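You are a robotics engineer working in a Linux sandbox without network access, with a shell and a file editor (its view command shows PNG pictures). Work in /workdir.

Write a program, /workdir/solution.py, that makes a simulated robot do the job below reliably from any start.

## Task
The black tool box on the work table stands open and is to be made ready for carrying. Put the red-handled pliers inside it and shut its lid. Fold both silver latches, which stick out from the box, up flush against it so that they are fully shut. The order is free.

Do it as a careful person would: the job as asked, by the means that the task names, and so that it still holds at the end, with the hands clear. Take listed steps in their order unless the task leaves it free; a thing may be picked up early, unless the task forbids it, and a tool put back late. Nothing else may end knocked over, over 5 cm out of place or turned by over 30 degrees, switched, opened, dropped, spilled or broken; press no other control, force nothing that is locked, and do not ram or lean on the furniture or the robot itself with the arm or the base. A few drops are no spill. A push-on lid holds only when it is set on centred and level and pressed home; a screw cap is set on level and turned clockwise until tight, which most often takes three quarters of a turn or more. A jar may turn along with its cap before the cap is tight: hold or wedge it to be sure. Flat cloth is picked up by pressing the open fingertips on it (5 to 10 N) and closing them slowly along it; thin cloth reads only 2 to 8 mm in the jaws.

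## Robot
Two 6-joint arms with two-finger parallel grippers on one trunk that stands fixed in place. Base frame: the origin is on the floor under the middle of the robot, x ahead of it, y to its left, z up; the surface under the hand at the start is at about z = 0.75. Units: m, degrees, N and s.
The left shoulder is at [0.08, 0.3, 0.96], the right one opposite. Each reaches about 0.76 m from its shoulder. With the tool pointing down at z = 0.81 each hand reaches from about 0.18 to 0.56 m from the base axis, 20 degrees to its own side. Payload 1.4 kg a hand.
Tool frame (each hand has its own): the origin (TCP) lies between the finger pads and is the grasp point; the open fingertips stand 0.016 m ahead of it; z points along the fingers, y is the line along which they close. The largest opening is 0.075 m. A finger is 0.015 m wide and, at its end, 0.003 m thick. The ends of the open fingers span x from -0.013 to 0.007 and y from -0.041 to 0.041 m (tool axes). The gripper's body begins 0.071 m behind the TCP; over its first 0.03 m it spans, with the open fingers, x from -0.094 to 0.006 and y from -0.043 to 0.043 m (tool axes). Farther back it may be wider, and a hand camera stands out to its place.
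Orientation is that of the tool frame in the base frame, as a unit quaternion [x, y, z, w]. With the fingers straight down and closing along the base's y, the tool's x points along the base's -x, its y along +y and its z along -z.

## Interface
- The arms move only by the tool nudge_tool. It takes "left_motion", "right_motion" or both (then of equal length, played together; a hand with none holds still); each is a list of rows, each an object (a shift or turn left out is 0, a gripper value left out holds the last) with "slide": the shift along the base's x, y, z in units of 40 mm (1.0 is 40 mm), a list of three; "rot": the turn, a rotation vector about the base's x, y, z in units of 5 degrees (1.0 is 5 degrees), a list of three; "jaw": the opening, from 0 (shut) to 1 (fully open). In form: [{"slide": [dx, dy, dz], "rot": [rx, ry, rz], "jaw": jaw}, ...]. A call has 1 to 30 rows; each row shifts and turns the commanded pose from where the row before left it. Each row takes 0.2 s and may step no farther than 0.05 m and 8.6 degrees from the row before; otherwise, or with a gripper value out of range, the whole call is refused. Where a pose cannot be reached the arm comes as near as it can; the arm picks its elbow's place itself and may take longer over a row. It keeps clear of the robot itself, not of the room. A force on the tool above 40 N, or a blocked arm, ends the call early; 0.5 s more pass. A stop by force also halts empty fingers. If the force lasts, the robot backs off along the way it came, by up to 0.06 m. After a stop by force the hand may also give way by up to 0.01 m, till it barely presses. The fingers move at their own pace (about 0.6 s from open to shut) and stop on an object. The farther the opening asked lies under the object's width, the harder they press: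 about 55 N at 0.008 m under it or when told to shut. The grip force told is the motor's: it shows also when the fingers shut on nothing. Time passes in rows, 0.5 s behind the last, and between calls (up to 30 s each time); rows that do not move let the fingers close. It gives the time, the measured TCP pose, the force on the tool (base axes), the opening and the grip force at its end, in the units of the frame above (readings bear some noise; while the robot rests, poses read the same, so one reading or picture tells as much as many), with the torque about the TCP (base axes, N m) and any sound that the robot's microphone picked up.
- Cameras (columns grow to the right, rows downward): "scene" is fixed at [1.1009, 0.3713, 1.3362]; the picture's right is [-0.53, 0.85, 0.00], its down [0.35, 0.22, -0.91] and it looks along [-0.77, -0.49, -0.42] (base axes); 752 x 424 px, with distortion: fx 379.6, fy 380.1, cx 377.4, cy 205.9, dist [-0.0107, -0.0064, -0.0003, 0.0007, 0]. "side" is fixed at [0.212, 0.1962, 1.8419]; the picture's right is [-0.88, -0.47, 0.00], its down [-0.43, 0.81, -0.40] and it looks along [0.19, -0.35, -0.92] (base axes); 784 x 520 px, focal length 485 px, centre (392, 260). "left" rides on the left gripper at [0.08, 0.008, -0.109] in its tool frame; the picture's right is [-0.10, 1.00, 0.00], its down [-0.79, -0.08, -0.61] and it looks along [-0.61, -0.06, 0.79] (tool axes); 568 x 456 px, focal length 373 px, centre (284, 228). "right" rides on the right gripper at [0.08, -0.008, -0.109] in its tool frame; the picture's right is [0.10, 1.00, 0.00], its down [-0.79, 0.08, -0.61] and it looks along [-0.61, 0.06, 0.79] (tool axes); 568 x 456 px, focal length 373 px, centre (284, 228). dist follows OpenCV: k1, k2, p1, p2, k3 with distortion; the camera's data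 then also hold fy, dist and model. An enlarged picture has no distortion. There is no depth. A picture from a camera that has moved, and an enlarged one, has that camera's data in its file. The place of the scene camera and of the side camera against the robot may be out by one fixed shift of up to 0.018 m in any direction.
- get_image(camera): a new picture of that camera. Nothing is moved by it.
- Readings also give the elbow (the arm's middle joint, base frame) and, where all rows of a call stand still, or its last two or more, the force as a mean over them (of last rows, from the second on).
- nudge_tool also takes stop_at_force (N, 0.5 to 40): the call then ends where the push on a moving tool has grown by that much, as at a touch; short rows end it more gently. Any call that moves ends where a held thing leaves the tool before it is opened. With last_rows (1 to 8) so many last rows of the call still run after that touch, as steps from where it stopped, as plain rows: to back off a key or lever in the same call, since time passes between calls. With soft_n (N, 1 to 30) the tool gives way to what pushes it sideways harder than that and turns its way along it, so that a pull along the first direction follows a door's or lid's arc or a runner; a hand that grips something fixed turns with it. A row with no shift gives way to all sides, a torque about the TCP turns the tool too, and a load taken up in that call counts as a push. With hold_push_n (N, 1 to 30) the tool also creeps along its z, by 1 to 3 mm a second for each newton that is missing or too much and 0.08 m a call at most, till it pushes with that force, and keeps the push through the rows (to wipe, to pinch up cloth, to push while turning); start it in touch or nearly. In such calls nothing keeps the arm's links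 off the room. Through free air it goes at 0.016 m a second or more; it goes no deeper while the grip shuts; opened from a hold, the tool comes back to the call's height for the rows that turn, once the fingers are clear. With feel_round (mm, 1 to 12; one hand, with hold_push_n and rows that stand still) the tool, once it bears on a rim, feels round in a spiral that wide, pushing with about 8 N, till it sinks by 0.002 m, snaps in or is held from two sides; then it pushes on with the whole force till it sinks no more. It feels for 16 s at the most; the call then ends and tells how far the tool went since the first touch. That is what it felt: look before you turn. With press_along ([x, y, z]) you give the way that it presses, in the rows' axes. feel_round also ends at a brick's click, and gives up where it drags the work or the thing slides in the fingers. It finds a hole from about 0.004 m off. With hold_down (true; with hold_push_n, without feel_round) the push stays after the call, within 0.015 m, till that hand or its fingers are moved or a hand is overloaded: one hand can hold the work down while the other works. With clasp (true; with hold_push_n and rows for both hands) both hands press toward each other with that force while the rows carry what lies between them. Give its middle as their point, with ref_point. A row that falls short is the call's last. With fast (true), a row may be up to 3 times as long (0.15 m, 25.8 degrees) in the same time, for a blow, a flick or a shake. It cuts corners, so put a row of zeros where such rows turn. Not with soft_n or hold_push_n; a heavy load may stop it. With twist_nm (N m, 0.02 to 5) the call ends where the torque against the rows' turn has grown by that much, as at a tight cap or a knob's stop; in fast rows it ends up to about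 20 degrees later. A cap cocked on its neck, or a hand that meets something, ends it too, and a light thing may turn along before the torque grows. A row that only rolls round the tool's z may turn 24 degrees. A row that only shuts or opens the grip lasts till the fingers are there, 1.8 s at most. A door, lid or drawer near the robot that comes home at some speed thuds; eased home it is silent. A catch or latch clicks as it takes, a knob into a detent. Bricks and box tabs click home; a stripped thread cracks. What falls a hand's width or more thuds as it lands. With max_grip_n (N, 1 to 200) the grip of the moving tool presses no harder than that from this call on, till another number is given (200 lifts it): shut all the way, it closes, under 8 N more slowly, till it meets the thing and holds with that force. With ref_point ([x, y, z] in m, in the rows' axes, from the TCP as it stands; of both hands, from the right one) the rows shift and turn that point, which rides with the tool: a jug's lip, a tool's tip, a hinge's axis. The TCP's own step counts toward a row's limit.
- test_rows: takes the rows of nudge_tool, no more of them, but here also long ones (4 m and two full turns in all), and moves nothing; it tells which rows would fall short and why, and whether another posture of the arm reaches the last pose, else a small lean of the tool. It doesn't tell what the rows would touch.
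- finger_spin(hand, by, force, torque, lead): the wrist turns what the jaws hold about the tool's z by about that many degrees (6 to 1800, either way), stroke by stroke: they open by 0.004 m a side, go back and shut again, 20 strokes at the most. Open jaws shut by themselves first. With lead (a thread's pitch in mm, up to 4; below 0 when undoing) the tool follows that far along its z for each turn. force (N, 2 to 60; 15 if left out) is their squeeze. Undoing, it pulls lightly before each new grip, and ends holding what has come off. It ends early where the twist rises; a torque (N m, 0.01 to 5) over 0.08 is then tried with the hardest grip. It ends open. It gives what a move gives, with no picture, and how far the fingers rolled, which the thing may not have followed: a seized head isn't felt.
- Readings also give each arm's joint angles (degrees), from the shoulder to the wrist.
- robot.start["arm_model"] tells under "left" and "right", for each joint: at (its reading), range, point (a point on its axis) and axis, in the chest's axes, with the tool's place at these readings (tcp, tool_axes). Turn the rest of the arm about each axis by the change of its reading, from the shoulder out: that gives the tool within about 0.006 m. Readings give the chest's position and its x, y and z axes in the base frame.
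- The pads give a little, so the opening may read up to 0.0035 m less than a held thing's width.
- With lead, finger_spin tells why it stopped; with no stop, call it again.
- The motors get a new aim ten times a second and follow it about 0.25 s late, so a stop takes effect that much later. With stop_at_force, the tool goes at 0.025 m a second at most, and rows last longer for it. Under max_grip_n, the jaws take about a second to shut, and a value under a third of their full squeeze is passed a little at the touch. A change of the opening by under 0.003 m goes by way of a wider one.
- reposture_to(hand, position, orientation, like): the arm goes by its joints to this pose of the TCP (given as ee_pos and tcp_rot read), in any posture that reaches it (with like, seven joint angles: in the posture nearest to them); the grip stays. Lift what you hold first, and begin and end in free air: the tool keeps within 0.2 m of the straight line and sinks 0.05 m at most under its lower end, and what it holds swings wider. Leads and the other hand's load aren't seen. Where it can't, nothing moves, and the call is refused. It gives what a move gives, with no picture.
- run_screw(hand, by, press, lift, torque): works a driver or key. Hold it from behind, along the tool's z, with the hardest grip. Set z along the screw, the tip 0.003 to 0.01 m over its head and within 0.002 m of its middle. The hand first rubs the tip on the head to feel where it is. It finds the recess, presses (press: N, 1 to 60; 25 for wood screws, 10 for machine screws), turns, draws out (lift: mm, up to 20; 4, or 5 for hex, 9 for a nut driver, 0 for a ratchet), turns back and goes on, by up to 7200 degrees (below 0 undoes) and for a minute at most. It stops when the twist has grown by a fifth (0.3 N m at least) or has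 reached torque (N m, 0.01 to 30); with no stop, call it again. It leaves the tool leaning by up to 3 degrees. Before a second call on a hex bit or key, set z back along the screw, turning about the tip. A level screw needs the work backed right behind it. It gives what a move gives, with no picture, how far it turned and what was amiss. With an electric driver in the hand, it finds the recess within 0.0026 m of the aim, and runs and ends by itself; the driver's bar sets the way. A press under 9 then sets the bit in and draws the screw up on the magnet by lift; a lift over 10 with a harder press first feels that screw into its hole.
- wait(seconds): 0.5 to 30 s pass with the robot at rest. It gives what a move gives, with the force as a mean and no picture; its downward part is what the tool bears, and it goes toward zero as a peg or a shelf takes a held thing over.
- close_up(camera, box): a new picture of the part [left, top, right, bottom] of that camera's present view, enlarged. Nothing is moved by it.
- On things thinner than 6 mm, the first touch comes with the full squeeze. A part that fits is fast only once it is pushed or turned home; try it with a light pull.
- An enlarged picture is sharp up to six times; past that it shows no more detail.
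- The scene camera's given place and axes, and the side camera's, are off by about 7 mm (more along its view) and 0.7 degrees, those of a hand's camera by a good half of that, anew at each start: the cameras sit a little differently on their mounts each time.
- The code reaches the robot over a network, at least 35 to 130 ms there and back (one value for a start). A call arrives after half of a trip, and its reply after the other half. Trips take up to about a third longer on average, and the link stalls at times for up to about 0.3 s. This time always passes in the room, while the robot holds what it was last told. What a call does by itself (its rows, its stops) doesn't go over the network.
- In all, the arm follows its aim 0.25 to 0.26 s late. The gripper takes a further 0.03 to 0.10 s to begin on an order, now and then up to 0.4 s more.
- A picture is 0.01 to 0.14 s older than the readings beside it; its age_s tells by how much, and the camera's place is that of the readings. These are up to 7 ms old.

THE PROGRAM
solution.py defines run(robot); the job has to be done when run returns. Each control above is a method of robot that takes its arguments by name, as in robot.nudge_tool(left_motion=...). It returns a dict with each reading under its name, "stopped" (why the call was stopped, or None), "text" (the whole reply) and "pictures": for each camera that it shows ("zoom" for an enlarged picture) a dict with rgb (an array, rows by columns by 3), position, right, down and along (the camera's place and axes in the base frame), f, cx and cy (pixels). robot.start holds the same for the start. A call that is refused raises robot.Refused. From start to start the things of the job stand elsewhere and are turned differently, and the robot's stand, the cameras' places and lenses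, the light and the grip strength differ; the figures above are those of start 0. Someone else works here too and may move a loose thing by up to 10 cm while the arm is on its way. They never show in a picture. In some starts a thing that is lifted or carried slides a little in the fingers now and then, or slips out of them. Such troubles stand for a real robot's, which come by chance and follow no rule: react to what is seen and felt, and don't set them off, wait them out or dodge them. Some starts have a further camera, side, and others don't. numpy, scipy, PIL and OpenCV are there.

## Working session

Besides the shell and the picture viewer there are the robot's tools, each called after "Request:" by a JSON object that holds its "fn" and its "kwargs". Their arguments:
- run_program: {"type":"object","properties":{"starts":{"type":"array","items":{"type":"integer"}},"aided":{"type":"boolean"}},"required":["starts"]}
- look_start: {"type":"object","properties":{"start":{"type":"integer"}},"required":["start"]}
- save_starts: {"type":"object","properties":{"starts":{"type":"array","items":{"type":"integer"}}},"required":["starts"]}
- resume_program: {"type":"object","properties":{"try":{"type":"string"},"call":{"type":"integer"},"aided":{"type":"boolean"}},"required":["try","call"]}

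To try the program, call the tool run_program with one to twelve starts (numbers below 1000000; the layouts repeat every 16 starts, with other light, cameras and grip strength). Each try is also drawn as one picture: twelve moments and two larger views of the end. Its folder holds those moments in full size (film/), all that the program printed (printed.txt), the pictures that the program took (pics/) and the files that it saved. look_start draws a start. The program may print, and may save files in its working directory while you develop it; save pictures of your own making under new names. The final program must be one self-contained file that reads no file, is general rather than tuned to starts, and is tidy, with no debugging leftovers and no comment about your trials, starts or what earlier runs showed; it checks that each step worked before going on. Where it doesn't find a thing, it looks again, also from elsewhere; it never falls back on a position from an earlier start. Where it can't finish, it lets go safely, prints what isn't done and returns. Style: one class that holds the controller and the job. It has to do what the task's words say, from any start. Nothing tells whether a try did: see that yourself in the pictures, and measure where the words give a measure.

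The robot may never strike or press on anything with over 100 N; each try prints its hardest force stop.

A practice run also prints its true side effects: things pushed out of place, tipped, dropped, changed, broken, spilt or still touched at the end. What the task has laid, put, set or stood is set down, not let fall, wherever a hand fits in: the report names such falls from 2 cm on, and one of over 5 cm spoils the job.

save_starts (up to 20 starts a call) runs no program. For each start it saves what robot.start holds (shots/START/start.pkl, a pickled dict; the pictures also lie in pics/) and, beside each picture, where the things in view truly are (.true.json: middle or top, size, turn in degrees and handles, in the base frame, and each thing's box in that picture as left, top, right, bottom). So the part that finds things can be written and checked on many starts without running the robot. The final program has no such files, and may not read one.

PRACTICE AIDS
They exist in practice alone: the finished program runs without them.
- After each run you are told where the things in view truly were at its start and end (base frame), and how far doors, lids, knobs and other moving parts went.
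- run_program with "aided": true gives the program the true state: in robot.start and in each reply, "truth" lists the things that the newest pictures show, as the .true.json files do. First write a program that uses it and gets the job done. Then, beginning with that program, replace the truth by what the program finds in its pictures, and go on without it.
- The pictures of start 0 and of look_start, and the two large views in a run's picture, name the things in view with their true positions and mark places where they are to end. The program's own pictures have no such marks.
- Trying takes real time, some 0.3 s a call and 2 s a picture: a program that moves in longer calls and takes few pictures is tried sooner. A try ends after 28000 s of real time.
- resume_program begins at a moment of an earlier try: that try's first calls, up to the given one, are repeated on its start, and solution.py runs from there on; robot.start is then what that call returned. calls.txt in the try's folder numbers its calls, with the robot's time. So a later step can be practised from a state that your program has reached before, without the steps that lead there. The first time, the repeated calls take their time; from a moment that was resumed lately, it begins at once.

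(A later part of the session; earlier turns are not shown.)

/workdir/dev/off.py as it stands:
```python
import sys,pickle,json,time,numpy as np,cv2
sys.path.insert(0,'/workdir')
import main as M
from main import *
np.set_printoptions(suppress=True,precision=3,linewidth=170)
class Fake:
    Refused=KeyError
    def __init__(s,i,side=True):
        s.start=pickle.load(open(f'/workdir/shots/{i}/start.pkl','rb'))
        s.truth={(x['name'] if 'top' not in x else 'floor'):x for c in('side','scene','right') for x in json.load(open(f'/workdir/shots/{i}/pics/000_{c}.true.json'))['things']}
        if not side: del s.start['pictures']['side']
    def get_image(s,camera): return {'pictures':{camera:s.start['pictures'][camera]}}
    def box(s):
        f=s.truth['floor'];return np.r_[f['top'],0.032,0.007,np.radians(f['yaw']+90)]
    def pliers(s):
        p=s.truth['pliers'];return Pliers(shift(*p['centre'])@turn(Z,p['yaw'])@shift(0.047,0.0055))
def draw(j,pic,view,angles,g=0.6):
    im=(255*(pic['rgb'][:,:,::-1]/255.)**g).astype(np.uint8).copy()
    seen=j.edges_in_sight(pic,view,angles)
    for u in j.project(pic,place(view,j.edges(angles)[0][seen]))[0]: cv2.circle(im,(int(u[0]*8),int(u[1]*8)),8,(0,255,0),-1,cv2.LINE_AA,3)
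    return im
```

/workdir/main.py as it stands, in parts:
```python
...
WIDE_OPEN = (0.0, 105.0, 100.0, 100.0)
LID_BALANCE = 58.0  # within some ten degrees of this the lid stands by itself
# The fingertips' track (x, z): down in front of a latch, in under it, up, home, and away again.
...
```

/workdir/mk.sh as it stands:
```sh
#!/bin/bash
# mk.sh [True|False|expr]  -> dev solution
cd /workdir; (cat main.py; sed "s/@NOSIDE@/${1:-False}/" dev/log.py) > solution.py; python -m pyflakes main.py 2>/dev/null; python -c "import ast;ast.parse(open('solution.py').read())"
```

```bash
cd /workdir; sed -i 's/^LID_BALANCE = 58.0/LID_BALANCE = 62.0/' main.py; ./mk.sh False; cat dev/sl.sh; ls runs; cd dev; export OMP_NUM_THREADS=1 OPENBLAS_NUM_THREADS=1; timeout 300 python t_plan.py l 6 12 2>&1 | tail -20
```

```text
#!/bin/bash
# short log
sed -e 's/lid 105.0 L 100.0 R 100.0//' -e 's/trim \[0. 0. 0.\] //' -e 's/  */ /g' -e 's/\[ /[/g' -e 's/0\.\([0-9][0-9][0-9]\)/.\1/g' /workdir/runs/$1/log.txt | grep -v -e '^ *search' -e '^ *travel' -e '^ *picture' | cut -c1-${2:-210}
002_start1
003_start1
004_start1
007_start1
008_start0
009_start0
010_start0
010_start2
011_start1
011_start4
011_start6
011_start7
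start 6 [0.591 0.139 0.   ]
  lower 105 None 0.6s
  lower 68 (np.float64(2.06), 'right room 14 [ 0.07  -0.175  0.296] z[ 0.2   0.97 -0.15] -> [-0.068 -0.177  0.165] z[ 0.21  0.98 -0.05]') 4.5s
  lower 58 (np.float64(2.26), 'left room 14 [0.035 0.165 0.293] z[ 0.61  0.   -0.79] -> [-0.075  0.169  0.162] z[ 0.98  0.14 -0.16]') 5.7s
  lower 50 (np.float64(2.41), 'left room 14 [0.008 0.055 0.282] z[ 0.64  0.01 -0.77] -> [-0.075  0.055  0.163] z[ 0.99  0.01 -0.14]') 5.7s
  draw (np.float64(0.9), 'left room 16 [0.176 0.198 0.272] z[ 0.95 -0.   -0.31] -> [0.079 0.199 0.278] z[ 1.   -0.    0.08]')
start 12 [0.591 0.139 0.   ]
  lower 105 None 0.5s
  lower 68 (np.float64(2.05), 'right room 14 [ 0.07  -0.175  0.296] z[ 0.2   0.97 -0.14] -> [-0.068 -0.176  0.164] z[ 0.21  0.98 -0.07]') 4.1s
  lower 58 (np.float64(2.25), 'left room 14 [0.035 0.055 0.293] z[ 0.62 -0.01 -0.79] -> [-0.073  0.056  0.161] z[ 0.98  0.05 -0.2 ]') 5.1s
  lower 50 (np.float64(2.41), 'left room 14 [0.008 0.055 0.282] z[ 0.64  0.01 -0.77] -> [-0.075  0.055  0.163] z[ 0.99  0.01 -0.14]') 5.3s
  draw (np.float64(0.9), 'left room 15 [0.176 0.198 0.272] z[ 0.95 -0.   -0.31] -> [0.079 0.199 0.278] z[ 1.   -0.    0.08]')
```

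Request:
{"fn": "run_program", "kwargs": {"starts": [12,3,5,8], "aided": true}}

```text
start 12: the program ran to its end; ended at 315 s after 146 calls; force stops 0; side effects: none; picture: runs/012_start12/film.png
truly, at the start (base frame, m): pliers middle [0.534, -0.234, 0.758], turned 90.0 degrees; tool box top [0.591, 0.139, 0.76], turned -90.0 degrees; tool box lid middle [0.767, 0.133, 0.975], turned to 105.0 degrees (shut 0.0, open 105.0); left catch middle [0.462, 0.247, 0.841], turned to 100.0 degrees (shut 0.0, open 100.0); right catch middle [0.463, 0.027, 0.835], turned to 100.0 degrees (shut 0.0, open 100.0); tool box middle [0.59, 0.137, 0.82], turned -90.0 degrees; screw middle [0.736, -0.126, 0.821], turned -90.0 degrees; cross-head screwdriver middle [0.766, 0.05, 0.764], turned -95.0 degrees
truly, at the end (base frame, m): tool box lid middle [0.575, 0.136, 0.921], turned to -0.0 degrees (shut 0.0, open 105.0); left catch middle [0.46, 0.244, 0.872], turned to 0.1 degrees (shut 0.0, open 100.0); right catch middle [0.466, 0.024, 0.868], turned to 0.0 degrees (shut 0.0, open 100.0)
truly, parts that move: tool box lid turns from 0 (shut) to 105 (open) degrees: 105 at the start, -0 to 105 on the way, -0 at the end; left catch turns from 0 (shut) to 100 (open) degrees: 100 at the start, 0.1 to 100 on the way, 0.1 at the end; right catch turns from 0 (shut) to 100 (open) degrees: 100 at the start, 0 to 100 on the way, 0 at the end
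Done: the pliers are in the box, and its lid and both latches are shut.
t 314.7 cpu 87

start 3: the program ran to its end; ended at 220 s after 104 calls; force stops 0; side effects: none; picture: runs/012_start3/film.png
truly, at the start (base frame, m): pliers middle [0.309, -0.246, 0.758], turned -173.0 degrees; tool box top [0.587, -0.036, 0.76], turned -135.0 degrees; tool box lid middle [0.707, -0.165, 0.975], turned to 105.0 degrees (shut 0.0, open 105.0); left catch middle [0.572, 0.13, 0.841], turned to 100.0 degrees (shut 0.0, open 100.0); right catch middle [0.417, -0.025, 0.835], turned to 100.0 degrees (shut 0.0, open 100.0); screw middle [0.502, -0.327, 0.821], turned -135.0 degrees; screw middle [0.684, -0.295, 0.766], turned -90.0 degrees; chair seat middle [0.502, -0.598, 0.79], turned -135.0 degrees; tool box middle [0.585, -0.037, 0.82], turned -135.0 degrees; cross-head screwdriver middle [0.648, -0.223, 0.764], turned -140.0 degrees; screw middle [0.674, -0.51, 0.821], turned -135.0 degrees; screw tray middle [0.736, -0.313, 0.77], turned -135.0 degrees
truly, at the end (base frame, m): tool box lid middle [0.587, -0.041, 0.921], turned to -0.0 degrees (shut 0.0, open 105.0); left catch middle [0.575, 0.116, 0.872], turned to 0.1 degrees (shut 0.0, open 100.0); right catch middle [0.43, -0.05, 0.868], turned to 0.0 degrees (shut 0.0, open 100.0); screw middle [0.502, -0.327, 0.821], turned -135.0 degrees; chair seat middle [0.502, -0.598, 0.79], turned -135.0 degrees; screw middle [0.587, -0.422, 0.821], turned -135.0 degrees; flat screwdriver middle [0.301, -0.785, 0.764], turned -39.0 degrees
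truly, parts that move: tool box lid turns from 0 (shut) to 105 (open) degrees: 105 at the start, -0 to 105 on the way, -0 at the end; left catch turns from 0 (shut) to 100 (open) degrees: 100 at the start, 0.1 to 100 on the way, 0.1 at the end; right catch turns from 0 (shut) to 100 (open) degrees: 100 at the start, 0 to 100 on the way, 0 at the end
Done: the pliers are in the box, and its lid and both latches are shut.
t 220.4 cpu 68

start 5: the program ran to its end; ended at 265 s after 107 calls; force stops 0; side effects: none; picture: runs/012_start5/film.png
truly, at the start (base frame, m): pliers middle [0.298, -0.154, 0.758], turned 14.0 degrees; tool box top [0.622, 0.07, 0.76], turned -135.0 degrees; tool box lid middle [0.742, -0.059, 0.975], turned to 105.0 degrees (shut 0.0, open 105.0); left catch middle [0.607, 0.236, 0.841], turned to 100.0 degrees (shut 0.0, open 100.0); right catch middle [0.452, 0.081, 0.835], turned to 100.0 degrees (shut 0.0, open 100.0); screw middle [0.537, -0.221, 0.821], turned -135.0 degrees; chair seat middle [0.538, -0.492, 0.79], turned -135.0 degrees; tool box middle [0.621, 0.069, 0.82], turned -135.0 degrees; screw middle [0.713, -0.192, 0.769], turned 156.0 degrees; screw middle [0.732, -0.197, 0.771], turned -19.0 degrees; screw middle [0.74, -0.206, 0.77], turned -131.0 degrees; flat screwdriver middle [0.336, -0.679, 0.764], turned -39.0 degrees; screw middle [0.744, -0.181, 0.767], turned 75.0 degrees; screw middle [0.749, -0.2, 0.771], turned -158.0 degrees; screw middle [0.758, -0.225, 0.769], turned 87.0 degrees; screw middle [0.746, -0.16, 0.766], turned 48.0 degrees
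truly, at the end (base frame, m): tool box lid middle [0.615, 0.073, 0.921], turned to -0.0 degrees (shut 0.0, open 105.0); left catch middle [0.613, 0.231, 0.872], turned to 0.1 degrees (shut 0.0, open 100.0); right catch middle [0.458, 0.074, 0.869], turned to 0.0 degrees (shut 0.0, open 100.0); flat screwdriver middle [0.336, -0.679, 0.764], turned -39.0 degrees; chair seat middle [0.538, -0.492, 0.79], turned -135.0 degrees; tension knob middle [0.159, -0.78, 0.846], turned to 720.0 degrees (shut 0.0, open 2160.0); rocking housing middle [0.201, -0.816, 0.809], turned to -0.0 degrees (shut 0.0, open 12.0); screw middle [0.622, -0.316, 0.821], turned -135.0 degrees
truly, parts that move: tool box lid turns from 0 (shut) to 105 (open) degrees: 105 at the start, -0 to 105 on the way, -0 at the end; left catch turns from 0 (shut) to 100 (open) degrees: 100 at the start, 0.1 to 100 on the way, 0.1 at the end; right catch turns from 0 (shut) to 100 (open) degrees: 100 at the start, 0 to 100 on the way, 0 at the end; tension knob turns from 0 (shut) to 2160 (open) degrees: 720 at the start, 720 to 720 on the way, 720 at the end; rocking housing turns from 0 (shut) to 12 (open) degrees: -0 at the start, -0 to -0 on the way, -0 at the end
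Done: the pliers are in the box, and its lid and both latches are shut.
t 265.1 cpu 78

start 8: the program ran to its end; ended at 1028 s after 335 calls; force stops 0; side effects: none; picture: runs/012_start8/film.png
truly, at the start (base frame, m): pliers middle [0.39, -0.197, 0.758], turned -108.0 degrees; tool box top [0.658, 0.034, 0.76], turned -135.0 degrees; tool box lid middle [0.778, -0.095, 0.975], turned to 105.0 degrees (shut 0.0, open 105.0); left catch middle [0.642, 0.201, 0.841], turned to 100.0 degrees (shut 0.0, open 100.0); right catch middle [0.487, 0.045, 0.835], turned to 100.0 degrees (shut 0.0, open 100.0); screw middle [0.573, -0.256, 0.821], turned -135.0 degrees; chair seat middle [0.573, -0.527, 0.79], turned -135.0 degrees; tool box middle [0.656, 0.033, 0.82], turned -135.0 degrees; screw middle [0.749, -0.227, 0.769], turned 156.0 degrees; screw middle [0.767, -0.232, 0.771], turned -19.0 degrees; screw middle [0.776, -0.241, 0.77], turned -131.0 degrees; flat screwdriver middle [0.372, -0.714, 0.764], turned -39.0 degrees; screw middle [0.779, -0.216, 0.767], turned 75.0 degrees; screw middle [0.781, -0.196, 0.766], turned 48.0 degrees; screw middle [0.786, -0.207, 0.766], turned -104.0 degrees; screw tray middle [0.806, -0.242, 0.77], turned -135.0 degrees
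truly, at the end (base frame, m): pliers middle [0.675, 0.006, 0.768], turned -117.0 degrees; tool box top [0.658, 0.034, 0.76], turned -135.0 degrees; tool box lid middle [0.778, -0.095, 0.975], turned to 105.0 degrees (shut 0.0, open 105.0); left catch middle [0.642, 0.201, 0.841], turned to 100.0 degrees (shut 0.0, open 100.0); right catch middle [0.487, 0.045, 0.835], turned to 100.0 degrees (shut 0.0, open 100.0); flat screwdriver middle [0.372, -0.714, 0.764], turned -39.0 degrees; chair seat middle [0.573, -0.527, 0.79], turned -135.0 degrees; tension knob middle [0.195, -0.815, 0.846], turned to 720.0 degrees (shut 0.0, open 2160.0); gas lift column middle [0.256, -0.869, 1.078], slid to 0.1 (shut 0.0, open 0.1); rocking housing middle [0.236, -0.852, 0.809], turned to -0.0 degrees (shut 0.0, open 12.0); screw middle [0.658, -0.351, 0.821], turned -135.0 degrees
truly, parts that move: tool box lid turns from 0 (shut) to 105 (open) degrees: 105 at the start, 105 to 105 on the way, 105 at the end; left catch turns from 0 (shut) to 100 (open) degrees: 100 at the start, 100 to 100 on the way, 100 at the end; right catch turns from 0 (shut) to 100 (open) degrees: 100 at the start, 100 to 100 on the way, 100 at the end; tension knob turns from 0 (shut) to 2160 (open) degrees: 720 at the start, 720 to 720 on the way, 720 at the end; gas lift column slides from 0 (shut) to 100 (open) mm: 100 at the start, 100 to 100 on the way, 100 at the end; rocking housing turns from 0 (shut) to 12 (open) degrees: -0 at the start, -0 to -0 on the way, -0 at the end
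Trying again: the pliers were not found.
Trying again: the pliers were not found.
Trying again: the pliers were not found.
Trying again: the pliers were not found.
Trying again: the pliers were not found.
Trying again: the pliers were not found.
Trying again: the pliers were not found.
Trying again: the pliers were not found.
Not done: the pliers are not in the box; the lid is not shut; the right latch is not shut; the left latch is not shut.
t 1028.0 cpu 339
```

```bash
cd /workdir; dev/sl.sh 012_start8 190 | head -130; cat dev/rp.py
```

```text
l t1.4 n4 tip [.339 .298 .195] err [-2. 0. -4.] [0. 1. -0.] F [2.7, 0.6, -0.9] w .075 | box [.656, .033, 0.82] pl [0.39, -.197, .758] -108.0 tilt 1
 l t3.7 n9 tip [.288 .458 .235] err [1. -1. 0.] [-0.1 0.5 -0.7] F [0.7, 1.2, 1.3] w .075 | box [.656, .033, 0.82] pl [0.39, -.197, .758] -108.0 tilt 1
r t5.1 n4 tip [.339 -.302 .193] err [-0. 0. -5.] [-0. 0.9 -0.1] F [0.5, 0.4, -1.4] w .075 | box [.656, .033, 0.82] pl [0.39, -.197, .758] -108.0 tilt 1
 r t7.5 n9 tip [.287 -0.46 .234] err [0. -1. -1.] [0.1 0.5 -0.1] F [3.2, -2.0, 3.1] w .075 | box [.656, .033, 0.82] pl [0.39, -.197, .758] -108.0 tilt 1
find_box []
 observe side True q 0.91 n [1706. 1865. 76. 74.] ang [0. 105. 96.8 95.1] box [.652 .035 .763] [1.6 0.2 -44.6] 
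 observe scene False q 0.83 n [1365. 1387. 71. 54.] ang [0. 105. 99.4 96.4] box [.652 0.03 .765] [1.8 0. -44.3] 
stow_pliers []
 find_pliers []
 spot side score 0.85 shown 1.00 at [.395 -0.2 .764] -106.8 spread 0 raised .000
 inspect_pliers ['right']
 r t16.3 n9 tip [-.035 -.445 .181] err [0. -2. 1.] [-0.5 -0.6 0.1] F [-2.2, -0.3, -0.5] w .075 | box [.656, .033, 0.82] pl [0.39, -.197, .758] -108.0 tilt 1
 observe right False None box [.652 0.03 .765] [1.8 0. -44.3] [0. 0. 0. 0. 0. 0.]
 spot right score 0.90 shown 1.00 at [0.38 -.201 .764] -101.3 spread 0 raised .000
 pick_up []
 sight_box ['right']
 r t49.0 n22 tip [.045 -.241 .269] err [-3. -2. -4.] [-0.2 1. -0.6] F [-6.5, -1.3, -4.3] w .075 | box [.656, .033, 0.82] pl [0.39, -.197, .758] -108.0 tilt 1
 observe right False q 0.82 n [1469. 1052. 30. 55.] ang [0. 105. 100. 100.] box [.662 .043 .765] [1.9 -0. -44.3] [-0.8 -0.7 0.1 0.7 -2.3 3.1]
 inspect_pliers ['right']
 r t52.8 n10 tip [.024 -.469 .149] err [1. 2. -1.] [0.3 0.1 0. ] F [1.5, -0.7, -0.6] w .075 | box [.656, .033, 0.82] pl [0.39, -.197, .758] -108.0 tilt 1
 observe right False None box [.662 .043 .765] [1.9 -0. -44.3] [-0.8 -0.7 0.1 0.7 -2.3 3.1]
 spot right score 0.94 shown 1.00 at [0.4 -0.19 .764] -107.0 spread 0 raised .000
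 seize ['right']
 r t57.4 n6 tip [-.023 -0.35 .135] err [-2. -3. -1.] [-0.4 0.3 0.1] F [2.0, 0.5, 1.1] w .075 | box [.656, .033, 0.82] pl [0.39, -.197, .758] -108.0 tilt 1
 r t59.1 n6 tip [-.021 -.347 .061] err [3. -1. 5.] [-0.4 -0.5 0. ] F [1.2, -0.2, 2.1] w .075 | box [.656, .033, 0.82] pl [0.39, -.197, .758] -108.0 tilt 1
 spot right score 0.93 shown 0.89 at [.404 -.184 .764] -107.5 spread 0 raised .000
 settle ['right']
 r t60.8 n1 tip [-0.02 -.346 .056] err [3. -1. 4.] [-0.2 -0.8 0.1] trim [-1. 0. -4.] F [-2.0, 0.7, 1.9] w .075 | box [.656, .033, 0.82] pl [0.39, -.197, .758] -108.0 tilt 1
 r t61.5 n1 tip [-.022 -.348 .055] err [3. -2. 3.] [-0.3 -0.5 0.1] trim [-3. 1. -4.] F [0.3, -0.4, 0.9] w .075 | box [.656, .033, 0.82] pl [0.39, -.197, .758] -108.0 tilt 1
 r t62.9 n4 tip [-.022 -.347 .018] err [4. -1. 4.] [-0.1 -0.7 0.1] trim [-3. 1. -4.] F [0.4, -0.5, 4.4] w .075 | box [.656, .033, 0.82] pl [0.39, -.197, .758] -108.0 tilt 1
 touch_down ['right']
 r t63.7 n1 tip [-.022 -.349 .014] err [3. -1. 4.] [-0.1 -0.7 0.1] trim [-3. 1. -4.] F [0.3, 0.0, 3.5] w .075 | box [.656, .033, 0.82] pl [0.39, -.197, .758] -108.0 tilt 1
 r t64.4 n1 tip [-.022 -.349 0.01 ] err [3. -1. 4.] [-0.2 -0.6 -0. ] trim [-3. 1. -4.] F [-0.9, 0.4, 2.4] w .075 | box [.656, .033, 0.82] pl [0.39, -.197, .758] -108.0 tilt 1
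 r t65.2 n1 tip [-.022 -.349 .006] err [3. -1. 4.] [-0.1 -0.7 0.1] trim [-3. 1. -4.] F [-0.1, -0.8, 2.0] w .075 | box [.656, .033, 0.82] pl [0.39, -.197, .758] -108.0 tilt 1
 r t65.9 n1 tip [-.022 -.349 .004] err [3. -1. 6.] [-0.1 -0.5 -0. ] trim [-3. 1. -4.] F [-1.0, -0.8, 4.7] w .075 | box [.656, .033, 0.82] pl [0.39, -.197, .758] -108.0 tilt 1
 r t66.7 n1 tip [-.022 -.349 .004] err [3. -2. 10.] [-0.1 -0.5 -0. ] trim [-3. 1. -4.] F [-1.4, -2.3, 6.4] w .075 | box [.656, .033, 0.82] pl [0.39, -.197, .758] -108.0 tilt 1
 r t67.4 n1 tip [-.022 -.349 .003] err [3. -1. 13.] [0.1 -0.5 -0.1] trim [-3. 1. -4.] F [-3.7, -2.2, 11.1] w .075 | box [.656, .033, 0.82] pl [0.39, -.197, .758] -108.0 tilt 1
 spot right score 0.86 shown 1.00 at [.406 -.178 .761] -107.6 spread 1 raised -.003
 r t69.7 n4 tip [-.025 -.352 .021] err [-1. -1. -3.] [-0.1 0.7 0.1] trim [-3. 1. -4.] F [0.9, -0.6, -3.1] w .075 | box [.656, .033, 0.82] pl [0.39, -.197, .758] -108.0 tilt 1
 settle ['right']
 r t70.8 n3 tip [-.033 -.327 .034] err [1. -1. 2.] [0.3 -0.2 -0. ] trim [3. 12. 3.] F [0.4, -0.8, -1.0] w .075 | box [.656, .033, 0.82] pl [0.39, -.197, .758] -108.0 tilt 1
 r t71.6 n1 tip [-.029 -.331 .033] err [4. 1. 4.] [0.1 -0.3 -0.1] trim [-0. 4. -1.] F [1.5, 0.9, 0.2] w .075 | box [.656, .033, 0.82] pl [0.39, -.197, .758] -108.0 tilt 1
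 r t72.4 n1 tip [-0.03 -.338 .028] err [2. -0. 2.] [-0.1 0.2 -0.2] trim [-3. -0. -3.] F [1.2, 0.4, 0.3] w .075 | box [.656, .033, 0.82] pl [0.39, -.197, .758] -108.0 tilt 1
 r t73.1 n1 tip [-0.03 -.338 .028] err [1. -0. 1.] [-0.2 0.3 -0.2] trim [-2. -0. -2.] F [-0.2, 0.2, -0.1] w .075 | box [.656, .033, 0.82] pl [0.39, -.197, .758] -108.0 tilt 1
 r t74.1 n2 tip [-.028 -.336 .018] err [3. 0. 5.] [0.1 -0.2 -0.1] trim [-2. -0. -2.] F [-2.6, 0.7, 3.5] w .075 | box [.656, .033, 0.82] pl [0.39, -.197, .758] -108.0 tilt 1
 touch_down ['right']
 r t74.8 n1 tip [-.029 -.336 .014] err [4. 1. 5.] [-0. -0.3 -0.2] trim [-2. -0. -2.] F [0.9, -0.3, 1.8] w .075 | box [.656, .033, 0.82] pl [0.39, -.197, .758] -108.0 tilt 1
 r t75.6 n1 tip [-.029 -.336 0.01 ] err [3. 1. 5.] [-0. -0.3 -0.2] trim [-2. -0. -2.] F [0.3, 0.6, 1.4] w .075 | box [.656, .033, 0.82] pl [0.39, -.197, .758] -108.0 tilt 1
 r t76.3 n1 tip [-.029 -.337 .005] err [3. 0. 5.] [-0. -0.3 -0.2] trim [-2. -0. -2.] F [-0.5, -0.2, 2.2] w .075 | box [.656, .033, 0.82] pl [0.39, -.197, .758] -108.0 tilt 1
 r t77.1 n1 tip [-.029 -.336 .003] err [4. 1. 7.] [0.1 -0.2 -0.1] trim [-2. -0. -2.] F [0.1, 0.2, 4.5] w .075 | box [.656, .033, 0.82] pl [0.39, -.197, .758] -108.0 tilt 1
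 r t77.8 n1 tip [-.029 -.336 .003] err [4. 1. 10.] [0.2 -0.3 -0.2] trim [-2. -0. -2.] F [-0.3, -0.8, 7.9] w .075 | box [.656, .033, 0.82] pl [0.39, -.197, .758] -108.0 tilt 1
 r t78.6 n1 tip [-.029 -.336 .003] err [3. 1. 14.] [0.6 -0.1 -0.2] trim [-2. -0. -2.] F [-2.5, -0.9, 10.2] w .075 | box [.656, .033, 0.82] pl [0.39, -.197, .758] -108.0 tilt 1
 spot right score 0.84 shown 0.99 at [.406 -.179 .761] -107.9 spread 1 raised -.003
 r t81.1 n4 tip [-.029 -.335 .003] err [4. 2. 14.] [0.9 -0.3 -0.3] trim [-2. -0. -2.] F [-1.6, -1.8, 9.9] w .0517 | box [.656, .033, 0.82] pl [.394, -.198, .758] -110.0 tilt 1
 lift_out ['right']
 r t87.3 n18 tip [-.033 -.334 .189] err [-3. -3. -11.] [-0.4 2.1 0.1] trim [-2. -0. -2.] F [-0.7, -0.9, -4.5] w .0517 | box [.656, .033, 0.82] pl [.388, -.198, .943] -110.0 tilt 3
 set_down ['right']
 find_box []
 observe side False q 0.91 n [1706. 1866. 76. 75.] ang [0. 105. 96.5 96.3] box [.662 .043 .765] [1.9 0. -44.3] 
 observe scene False q 0.82 n [1372. 1387. 71. 54.] ang [0. 105. 99.9 97. ] box [.662 .044 .766] [2. 0. -44.3] 
 r t99.6 n30 tip [.002 -.038 .332] err [-35. -27. 83.] [-6. 3.1 4.9] F [-4.8, -3.9, -1.2] w .0513 | box [.656, .033, 0.82] pl [.622, -.008, 1.072] -95.0 tilt 71
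 r t101.8 n8 tip [.012 -.001 .221] err [-2. -4. -28.] [-2.8 4.8 0.3] F [-5.0, -4.3, 0.7] w .0513 | box [.656, .033, 0.82] pl [.657, .014, 0.96] -101.0 tilt 69
 observe right False q 0.95 n [367. 256. 0. 0.] ang [0. 105. 100. 100.] box [.662 .045 .767] [2. 0.2 -44.3] [-0.5 0.3 -0.6 0.8 -2.7 3.2]
 settle ['right']
 r t103.7 n3 tip [.011 .001 0.22 ] err [-2. -0. -48.] [-3. 5.6 0.4] trim [1. -1. 20.] F [-5.1, -2.5, -4.6] w .0513 | box [.656, .033, 0.82] pl [.657, .014, .967] -102.0 tilt 69
 r t104.5 n1 tip [.012 .002 .222] err [-1. -1. -47.] [-2.8 5.4 0.3] trim [1. 0. 20.] F [0.4, -0.9, -4.3] w .0513 | box [.656, .033, 0.82] pl [.657, .014, .968] -102.0 tilt 69
 r t105.2 n1 tip [.012 .002 .223] err [-0. -1. -46.] [-2.8 5.3 0.3] trim [1. 1. 20.] F [-0.6, -0.3, -5.1] w .0513 | box [.656, .033, 0.82] pl [.658, .014, .969] -102.0 tilt 69
 r t106.0 n1 tip [.012 .002 .223] err [0. -1. -46.] [-2.8 5.3 0.5] trim [0. 1. 20.] F [-0.4, -0.8, -4.5] w .0513 | box [.656, .033, 0.82] pl [.658, .014, 0.97] -102.0 tilt 69
 r t110.5 n20 tip [0.02 -.007 .038] err [-10. -3. -15.] [-1.3 3. -0.2] trim [0. 1. 20.] F [-11.1, -6.0, 0.1] w .0511 | box [.656, .033, 0.82] pl [.655, .002, .796] -114.0 tilt 35
 let_go ['right']
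 touch_down ['right']
 r t111.3 n1 tip [0.02 -.007 .032] err [-10. -4. -16.] [-1.4 3.2 -0.2] trim [0. 1. 20.] F [-8.5, -5.0, -0.3] w .0511 | box [.656, .033, 0.82] pl [.656, .002, 0.79] -114.0 tilt 34
 r t112.0 n1 tip [.021 -.006 .031] err [-9. -3. -13.] [-1.1 3. -0.4] trim [0. 1. 20.] F [-6.9, -3.7, -0.6] w .0511 | box [.656, .033, 0.82] pl [.657, .002, .789] -114.0 tilt 35
 r t112.8 n1 tip [.021 -.005 .029] err [-8. -3. -12.] [-1. 2.8 -0.3] trim [0. 1. 20.] F [-3.1, -1.2, -0.4] w .0511 | box [.656, .033, 0.82] pl [.657, .003, .787] -114.0 tilt 35
 r t113.5 n1 tip [.021 -.004 .027] err [-8. -2. -9.] [-0.9 2.5 -0.1] trim [0. 1. 20.] F [7.2, 5.1, -1.7] w .0511 | box [.656, .033, 0.82] pl [.658, .003, .784] -114.0 tilt 35
 r t114.3 n1 tip [.021 -.005 .024] err [-8. -2. -8.] [-0.8 2.5 -0.3] trim [0. 1. 20.] F [-0.3, 1.3, 1.0] w .0511 | box [.656, .033, 0.82] pl [.659, .003, .782] -114.0 tilt 35
 r t115.1 n1 tip [.021 -.005 .019] err [-8. -3. -9.] [-0.9 2.6 -0.2] trim [0. 1. 20.] F [0.4, -0.2, 0.1] w .0511 | box [.656, .033, 0.82] pl [.658, .003, .777] -114.0 tilt 35
 r t115.8 n1 tip [.021 -.004 .017] err [-7. -2. -8.] [-0.9 2.3 -0.2] trim [0. 1. 20.] F [-0.4, -0.1, 0.1] w .0511 | box [.656, .033, 0.82] pl [.659, .003, .774] -114.0 tilt 35
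 r t116.6 n1 tip [.022 -.004 .016] err [-7. -2. -5.] [-0.8 2.2 -0.3] trim [0. 1. 20.] F [-5.1, -2.5, 1.3] w .0511 | box [.656, .033, 0.82] pl [.659, .003, .774] -114.0 tilt 35
 r t117.3 n1 tip [.022 -.004 .015] err [-6. -2. -1.] [-0.8 2.1 -0. ] trim [0. 1. 20.] F [-8.3, -5.2, 2.4] w .0511 | box [.656, .033, 0.82] pl [0.66, .003, .774] -114.0 tilt 35
 r t118.1 n1 tip [.022 -.002 .016] err [-5. -1. 3.] [-0.6 1.7 -0.1] trim [0. 1. 20.] F [1.5, 1.0, 1.1] w .0511 | box [.656, .033, 0.82] pl [.661, .004, .774] -114.0 tilt 36
 r t118.9 n1 tip [.023 -.001 .015] err [-4. -1. 7.] [-0.3 1.3 -0.1] trim [0. 1. 20.] F [-2.3, 0.3, 2.7] w .0511 | box [.656, .033, 0.82] pl [.663, .005, .774] -115.0 tilt 36
 r t119.7 n1 tip [.024 .001 .015] err [-2. -0. 11.] [-0.2 1. -0.1] trim [0. 1. 20.] F [-8.0, -4.3, 4.4] w .0511 | box [.656, .033, 0.82] pl [.664, .005, .774] -115.0 tilt 36
 r t120.4 n1 tip [.024 .003 .015] err [-1. 1. 14.] [0.2 0.3 0. ] trim [0. 1. 20.] F [-7.0, -3.8, 8.4] w .0511 | box [.656, .033, 0.82] pl [.667, .007, .774] -115.0 tilt 37
 r t121.2 n1 tip [.025 .005 .015] err [1. 2. 18.] [0.5 -0.3 -0.1] trim [0. 1. 20.] F [-10.8, -5.4, 7.1] w .0511 | box [.656, .033, 0.82] pl [.668, .007, .774] -115.0 tilt 37
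 r t122.7 n4 tip [0.03 .008 .021] err [7. 1. 24.] [0.9 -1.6 -0.6] trim [0. 1. 20.] F [-4.8, -1.7, 4.3] w .0692 | box [.656, .033, 0.82] pl [.675, .006, .768] -117.0 tilt 1
 r t126.3 n15 tip [.014 .007 0.26 ] err [4. -1. -11.] [-0.4 1. 0.1] trim [0. 1. 20.] F [6.3, 2.7, -0.4] w .0692 | box [.656, .033, 0.82] pl [.675, .006, .768] -117.0 tilt 1
stow_pliers []
 find_pliers []
 r t133.0 n30 tip [.257 -.443 .294] err [237. 2. 44.] [-34. -27.1 30.9] F [2.5, -0.6, 0.2] w .0692 | box [.656, .033, 0.82] pl [.675, .006, .768] -117.0 tilt 1
 r t135.5 n10 tip [.086 -.612 .251] err [4. -1. 1.] [-0.6 -0. 0.3] F [3.5, -1.0, 0.5] w .0692 | box [.656, .033, 0.82] pl [.675, .006, .768] -117.0 tilt 1
 spot side score 0.84 shown 1.00 at [.689 .019 .776] -116.5 spread 1 raised .000
 spot scene score 0.89 shown 1.00 at [.687 .015 .776] -116.8 spread 1 raised .000
 r t142.0 n9 tip [.046 -.566 .208] err [-1. 1. 0.] [-0.2 0.1 -0.7] F [-4.7, 2.6, -2.4] w .0692 | box [.656, .033, 0.82] pl [.675, .006, .768] -117.0 tilt 1
 observe right False q 0.73 n [468. 0. 17. 59.] ang [0. 105. 98.7 96.4] box [.658 .045 .766] [2. 0.4 -44.2] [-0.9 0.2 0. 0.4 -3.7 3.7]
 spot right score 0.70 shown 0.51 at [0.8 -.055 .765] 47.9 spread 14 raised .000
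 r t147.1 n9 tip [.083 -.609 .249] err [2. 2. -2.] [0.5 0.7 0.5] F [1.9, -1.4, 2.2] w .0692 | box [.656, .033, 0.82] pl [.675, .006, .768] -117.0 tilt 1
 l t150.8 n15 tip [-.422 -.148 .257] err [3. 3. 0.] [0.2 -0.3 -0.1] F [2.0, 1.5, 0.2] w .075 | box [.656, .033, 0.82] pl [.675, .006, .768] -117.0 tilt 1
 observe left False q 0.96 n [310. 0. 117. 163.] ang [0. 105. 100. 100.] box [.657 .046 .765] [2. 0.4 -44.1] [-0.4 0.5 -0.4 0.9 1. -0.6]
 spot left score 0.41 shown 0.23 at [.155 .494 .763] 107.2 spread 0 raised .000
 l t157.0 n15 tip [-.553 .042 .226] err [-1. -4. 0.] [-0.6 0.5 0.1] F [-3.0, -1.5, -2.3] w .075 | box [.656, .033, 0.82] pl [.675, .006, .768] -117.0 tilt 1
 r t160.7 n15 tip [0.01 -.518 .265] err [2. -2. -1.] [0.1 0. 0.2] F [0.5, -0.8, -0.5] w .0692 | box [.656, .033, 0.82] pl [.675, .006, .768] -117.0 tilt 1
 observe right False None box [.657 .046 .765] [2. 0.4 -44.1] [-0.8 0.3 0.3 0.1 -3.6 3.7]
 spot right score 0.42 shown 0.44 at [.139 -0.65 .763] 46.7 spread 22 raised .000
 r t167.0 n15 tip [.082 -.611 .255] err [-1. 2. 2.] [0.2 -0. -0.5] F [0.6, 0.0, 1.3] w .0692 | box [.656, .033, 0.82] pl [.675, .006, .768] -117.0 tilt 1
 l t171.2 n18 tip [-.431 -.091 .177] err [-0. 2. -1.] [0.3 0.2 0.5] F [4.7, 2.2, 3.0] w .075 | box [.656, .033, 0.82] pl [.675, .006, .768] -117.0 tilt 1
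 observe left False q 0.92 n [493. 14. 0. 88.] ang [0. 105. 100. 99.] box [.656 .046 .764] [2. 0.4 -44.1] [-0.4 0.6 -1. 1.3 1.8 -0.2]
 spot left score 0.19 shown 0.63 at [.519 .337 .763] 166.8 spread 13 raised .000
 l t178.3 n18 tip [-.553 .044 .224] err [-1. -3. -2.] [-0.4 0.2 -0.6] F [-1.7, -1.8, -1.9] w .075 | box [.656, .033, 0.82] pl [.675, .006, .768] -117.0 tilt 1
 r t182.1 n15 tip [-.072 -0.42 .275] err [3. -1. 0.] [-0.5 -0.1 -0.1] F [-1.3, 0.4, -0.7] w .0692 | box [.656, .033, 0.82] pl [.675, .006, .768] -117.0 tilt 1
 observe right False q 0.91 n [724. 328. 0. 0.] ang [0. 105. 100. 100.] box [.657 .046 .764] [2. 0.3 -44.1] [-0.5 0.2 -0.4 -0.1 -3.6 3.6]
 spot right score 0.77 shown 1.00 at [.683 0.02 .772] -115.8 spread 0 raised .000
 r t188.7 n15 tip [0.08 -0.61 .254] err [-2. 5. 0.] [0.5 0.3 -0.3] F [-3.3, 2.8, -1.5] w .0692 | box [.656, .033, 0.82] pl [.675, .006, .768] -117.0 tilt 1
 l t192.4 n15 tip [-0.52 .052 .282] err [-3. 0. -2.] [-0.6 -0.4 0.5] F [-2.6, 0.4, -2.1] w .075 | box [.656, .033, 0.82] pl [.675, .006, .768] -117.0 tilt 1
 observe left False None box [.657 .046 .764] [2. 0.3 -44.1] [-0.3 0.7 -0.8 1. 1.8 -0.1]
 spot left score 0.26 shown 0.50 at [.764 .511 .761] 19.2 spread 0 raised .000
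 l t199.0 n16 tip [-.555 .047 .226] err [-0. 1. -1.] [0.2 0.5 -0.6] F [2.1, 0.9, 1.5] w .075 | box [.656, .033, 0.82] pl [.675, .006, .768] -117.0 tilt 1
 r t205.6 n30 tip [.104 -.583 .171] err [1. 2. 0.] [0.1 -1.2 -0.9] F [-1.8, -0.6, 1.1] w .0692 | box [.656, .033, 0.82] pl [.675, .006, .768] -117.0 tilt 1
 observe right False None box [.657 .046 .764] [2. 0.3 -44.1] [-0.5 0.2 -0.4 -0.1 -3.6 3.6]
 spot right score 0.24 shown 0.63 at [.185 -0.56 .761] -19.8 spread 21 raised .000
 r t214.5 n30 tip [.084 -.612 .252] err [-0. 1. -2.] [0.1 0.6 0.3] F [2.1, 0.1, 0.3] w .0692 | box [.656, .033, 0.82] pl [.675, .006, .768] -117.0 tilt 1
 l t221.2 n30 tip [-.384 -.018 0.21 ] err [-2. -0. -1.] [-0.4 -0.4 0.5] F [-2.7, 1.6, 0.9] w .075 | box [.656, .033, 0.82] pl [.675, .006, .768] -117.0 tilt 1
 observe left False None box [.657 .046 .764] [2. 0.3 -44.1] [-0.3 0.7 -0.8 1. 1.8 -0.1]
 spot left score 0.26 shown 0.59 at [.176 .286 .761] -96.1 spread 27 raised .000
 l t230.1 n30 tip [-.555 .047 .227] err [-0. 1. 0.] [0.1 0.7 -0.5] F [6.1, 2.3, 4.2] w .075 | box [.656, .033, 0.82] pl [.675, .006, .768] -117.0 tilt 1
 r t236.8 n30 tip [-.128 -.357 .183] err [44. -69. 14.] [1.5 -2.7 -25.8] F [-2.9, -2.4, -0.4] w .0692 | box [.656, .033, 0.82] pl [.675, .006, .768] -117.0 tilt 1
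 r t238.5 n6 tip [-.207 -.345 .168] err [-1. -2. -0.] [-0. 0. -0.7] F [-1.6, -2.0, -0.8] w .0692 | box [.656, .033, 0.82] pl [.675, .006, .768] -117.0 tilt 1
 observe right False None box [.657 .046 .764] [2. 0.3 -44.1] [-0.5 0.2 -0.4 -0.1 -3.6 3.6]
 spot right score 0.47 shown 0.34 at [.374 0.28 .761] 89.7 spread 3 raised .000
 r t245.9 n22 tip [.029 -.576 .246] err [2. 0. -2.] [0.4 0.2 0.4] F [2.8, 1.9, 2.5] w .0692 | box [.656, .033, 0.82] pl [.675, .006, .768] -117.0 tilt 1
import sys,pickle,time,numpy as np,cv2
sys.path.insert(0,'/workdir')
from main import *
from off import draw
class R:
    Refused=KeyError
    def __init__(s,start): s.start=start
def shots(run):
    import glob
    return pickle.load(open(glob.glob(f'/workdir/runs/{int(str(run).split(":")[0]):03d}_start'+(str(run).split(":")+['*'])[1])[0]+'/shots.pkl','rb'))
def restore(data,k):
    cam,p,png,keep,truth=pickle.loads(data[1][k]);j=ToolBoxPacker(R(data[0]))
    for a,v in keep.items(): setattr(j,a,v)
    j.pliers=j.pliers and Pliers(*j.pliers);j.load={k:v and Pliers(*v) for k,v in j.load.items()}
    p['rgb']=cv2.imdecode(png,1)
    p['light']=cv2.GaussianBlur(np.log(p['rgb'].astype(np.float32).mean(2)+12),(0,0),0.7)
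    return j,p,truth
def montage(ims,cols,out):
    H=max(i.shape[0] for i in ims);W=max(i.shape[1] for i in ims);o=[]
    for i in ims:
        c=np.zeros((H,W,3),np.uint8);c[:i.shape[0],:i.shape[1]]=i;o.append(c)
    while len(o)%cols:o.append(o[0]*0)
    cv2.imwrite(out,np.vstack([np.hstack(o[k:k+cols]) for k in range(0,len(o),cols)]),[cv2.IMWRITE_JPEG_QUALITY,88])
if __name__=='__main__':
    d=shots(sys.argv[1]);ims=[]
    for k in map(int,sys.argv[3:]):
        j,p,t=restore(d,k)
        im=draw(j,p,inv(j.camera_pose(p))@j.box,j.angles) if j.box_found else p['rgb'][:,:,::-1].copy()
        if 'b' in sys.argv[2]:
            P=np.array([(0.17,y,z) for y in np.arange(-.44,.44,.01) for z in(0.8,0.87)])
            u,ok=j.project(p,place(inv(j.camera_pose(p)),P))
            for a in u[ok]: cv2.circle(im,(int(a[0]),int(a[1])),1,(255,0,255),-1)
        cv2.putText(im,f"#{k} {p['name']}",(4,16),0,0.5,(0,255,255),1);ims.append(im)
    montage(ims,int(sys.argv[2][0]),'/workdir/v/a.jpg')
```

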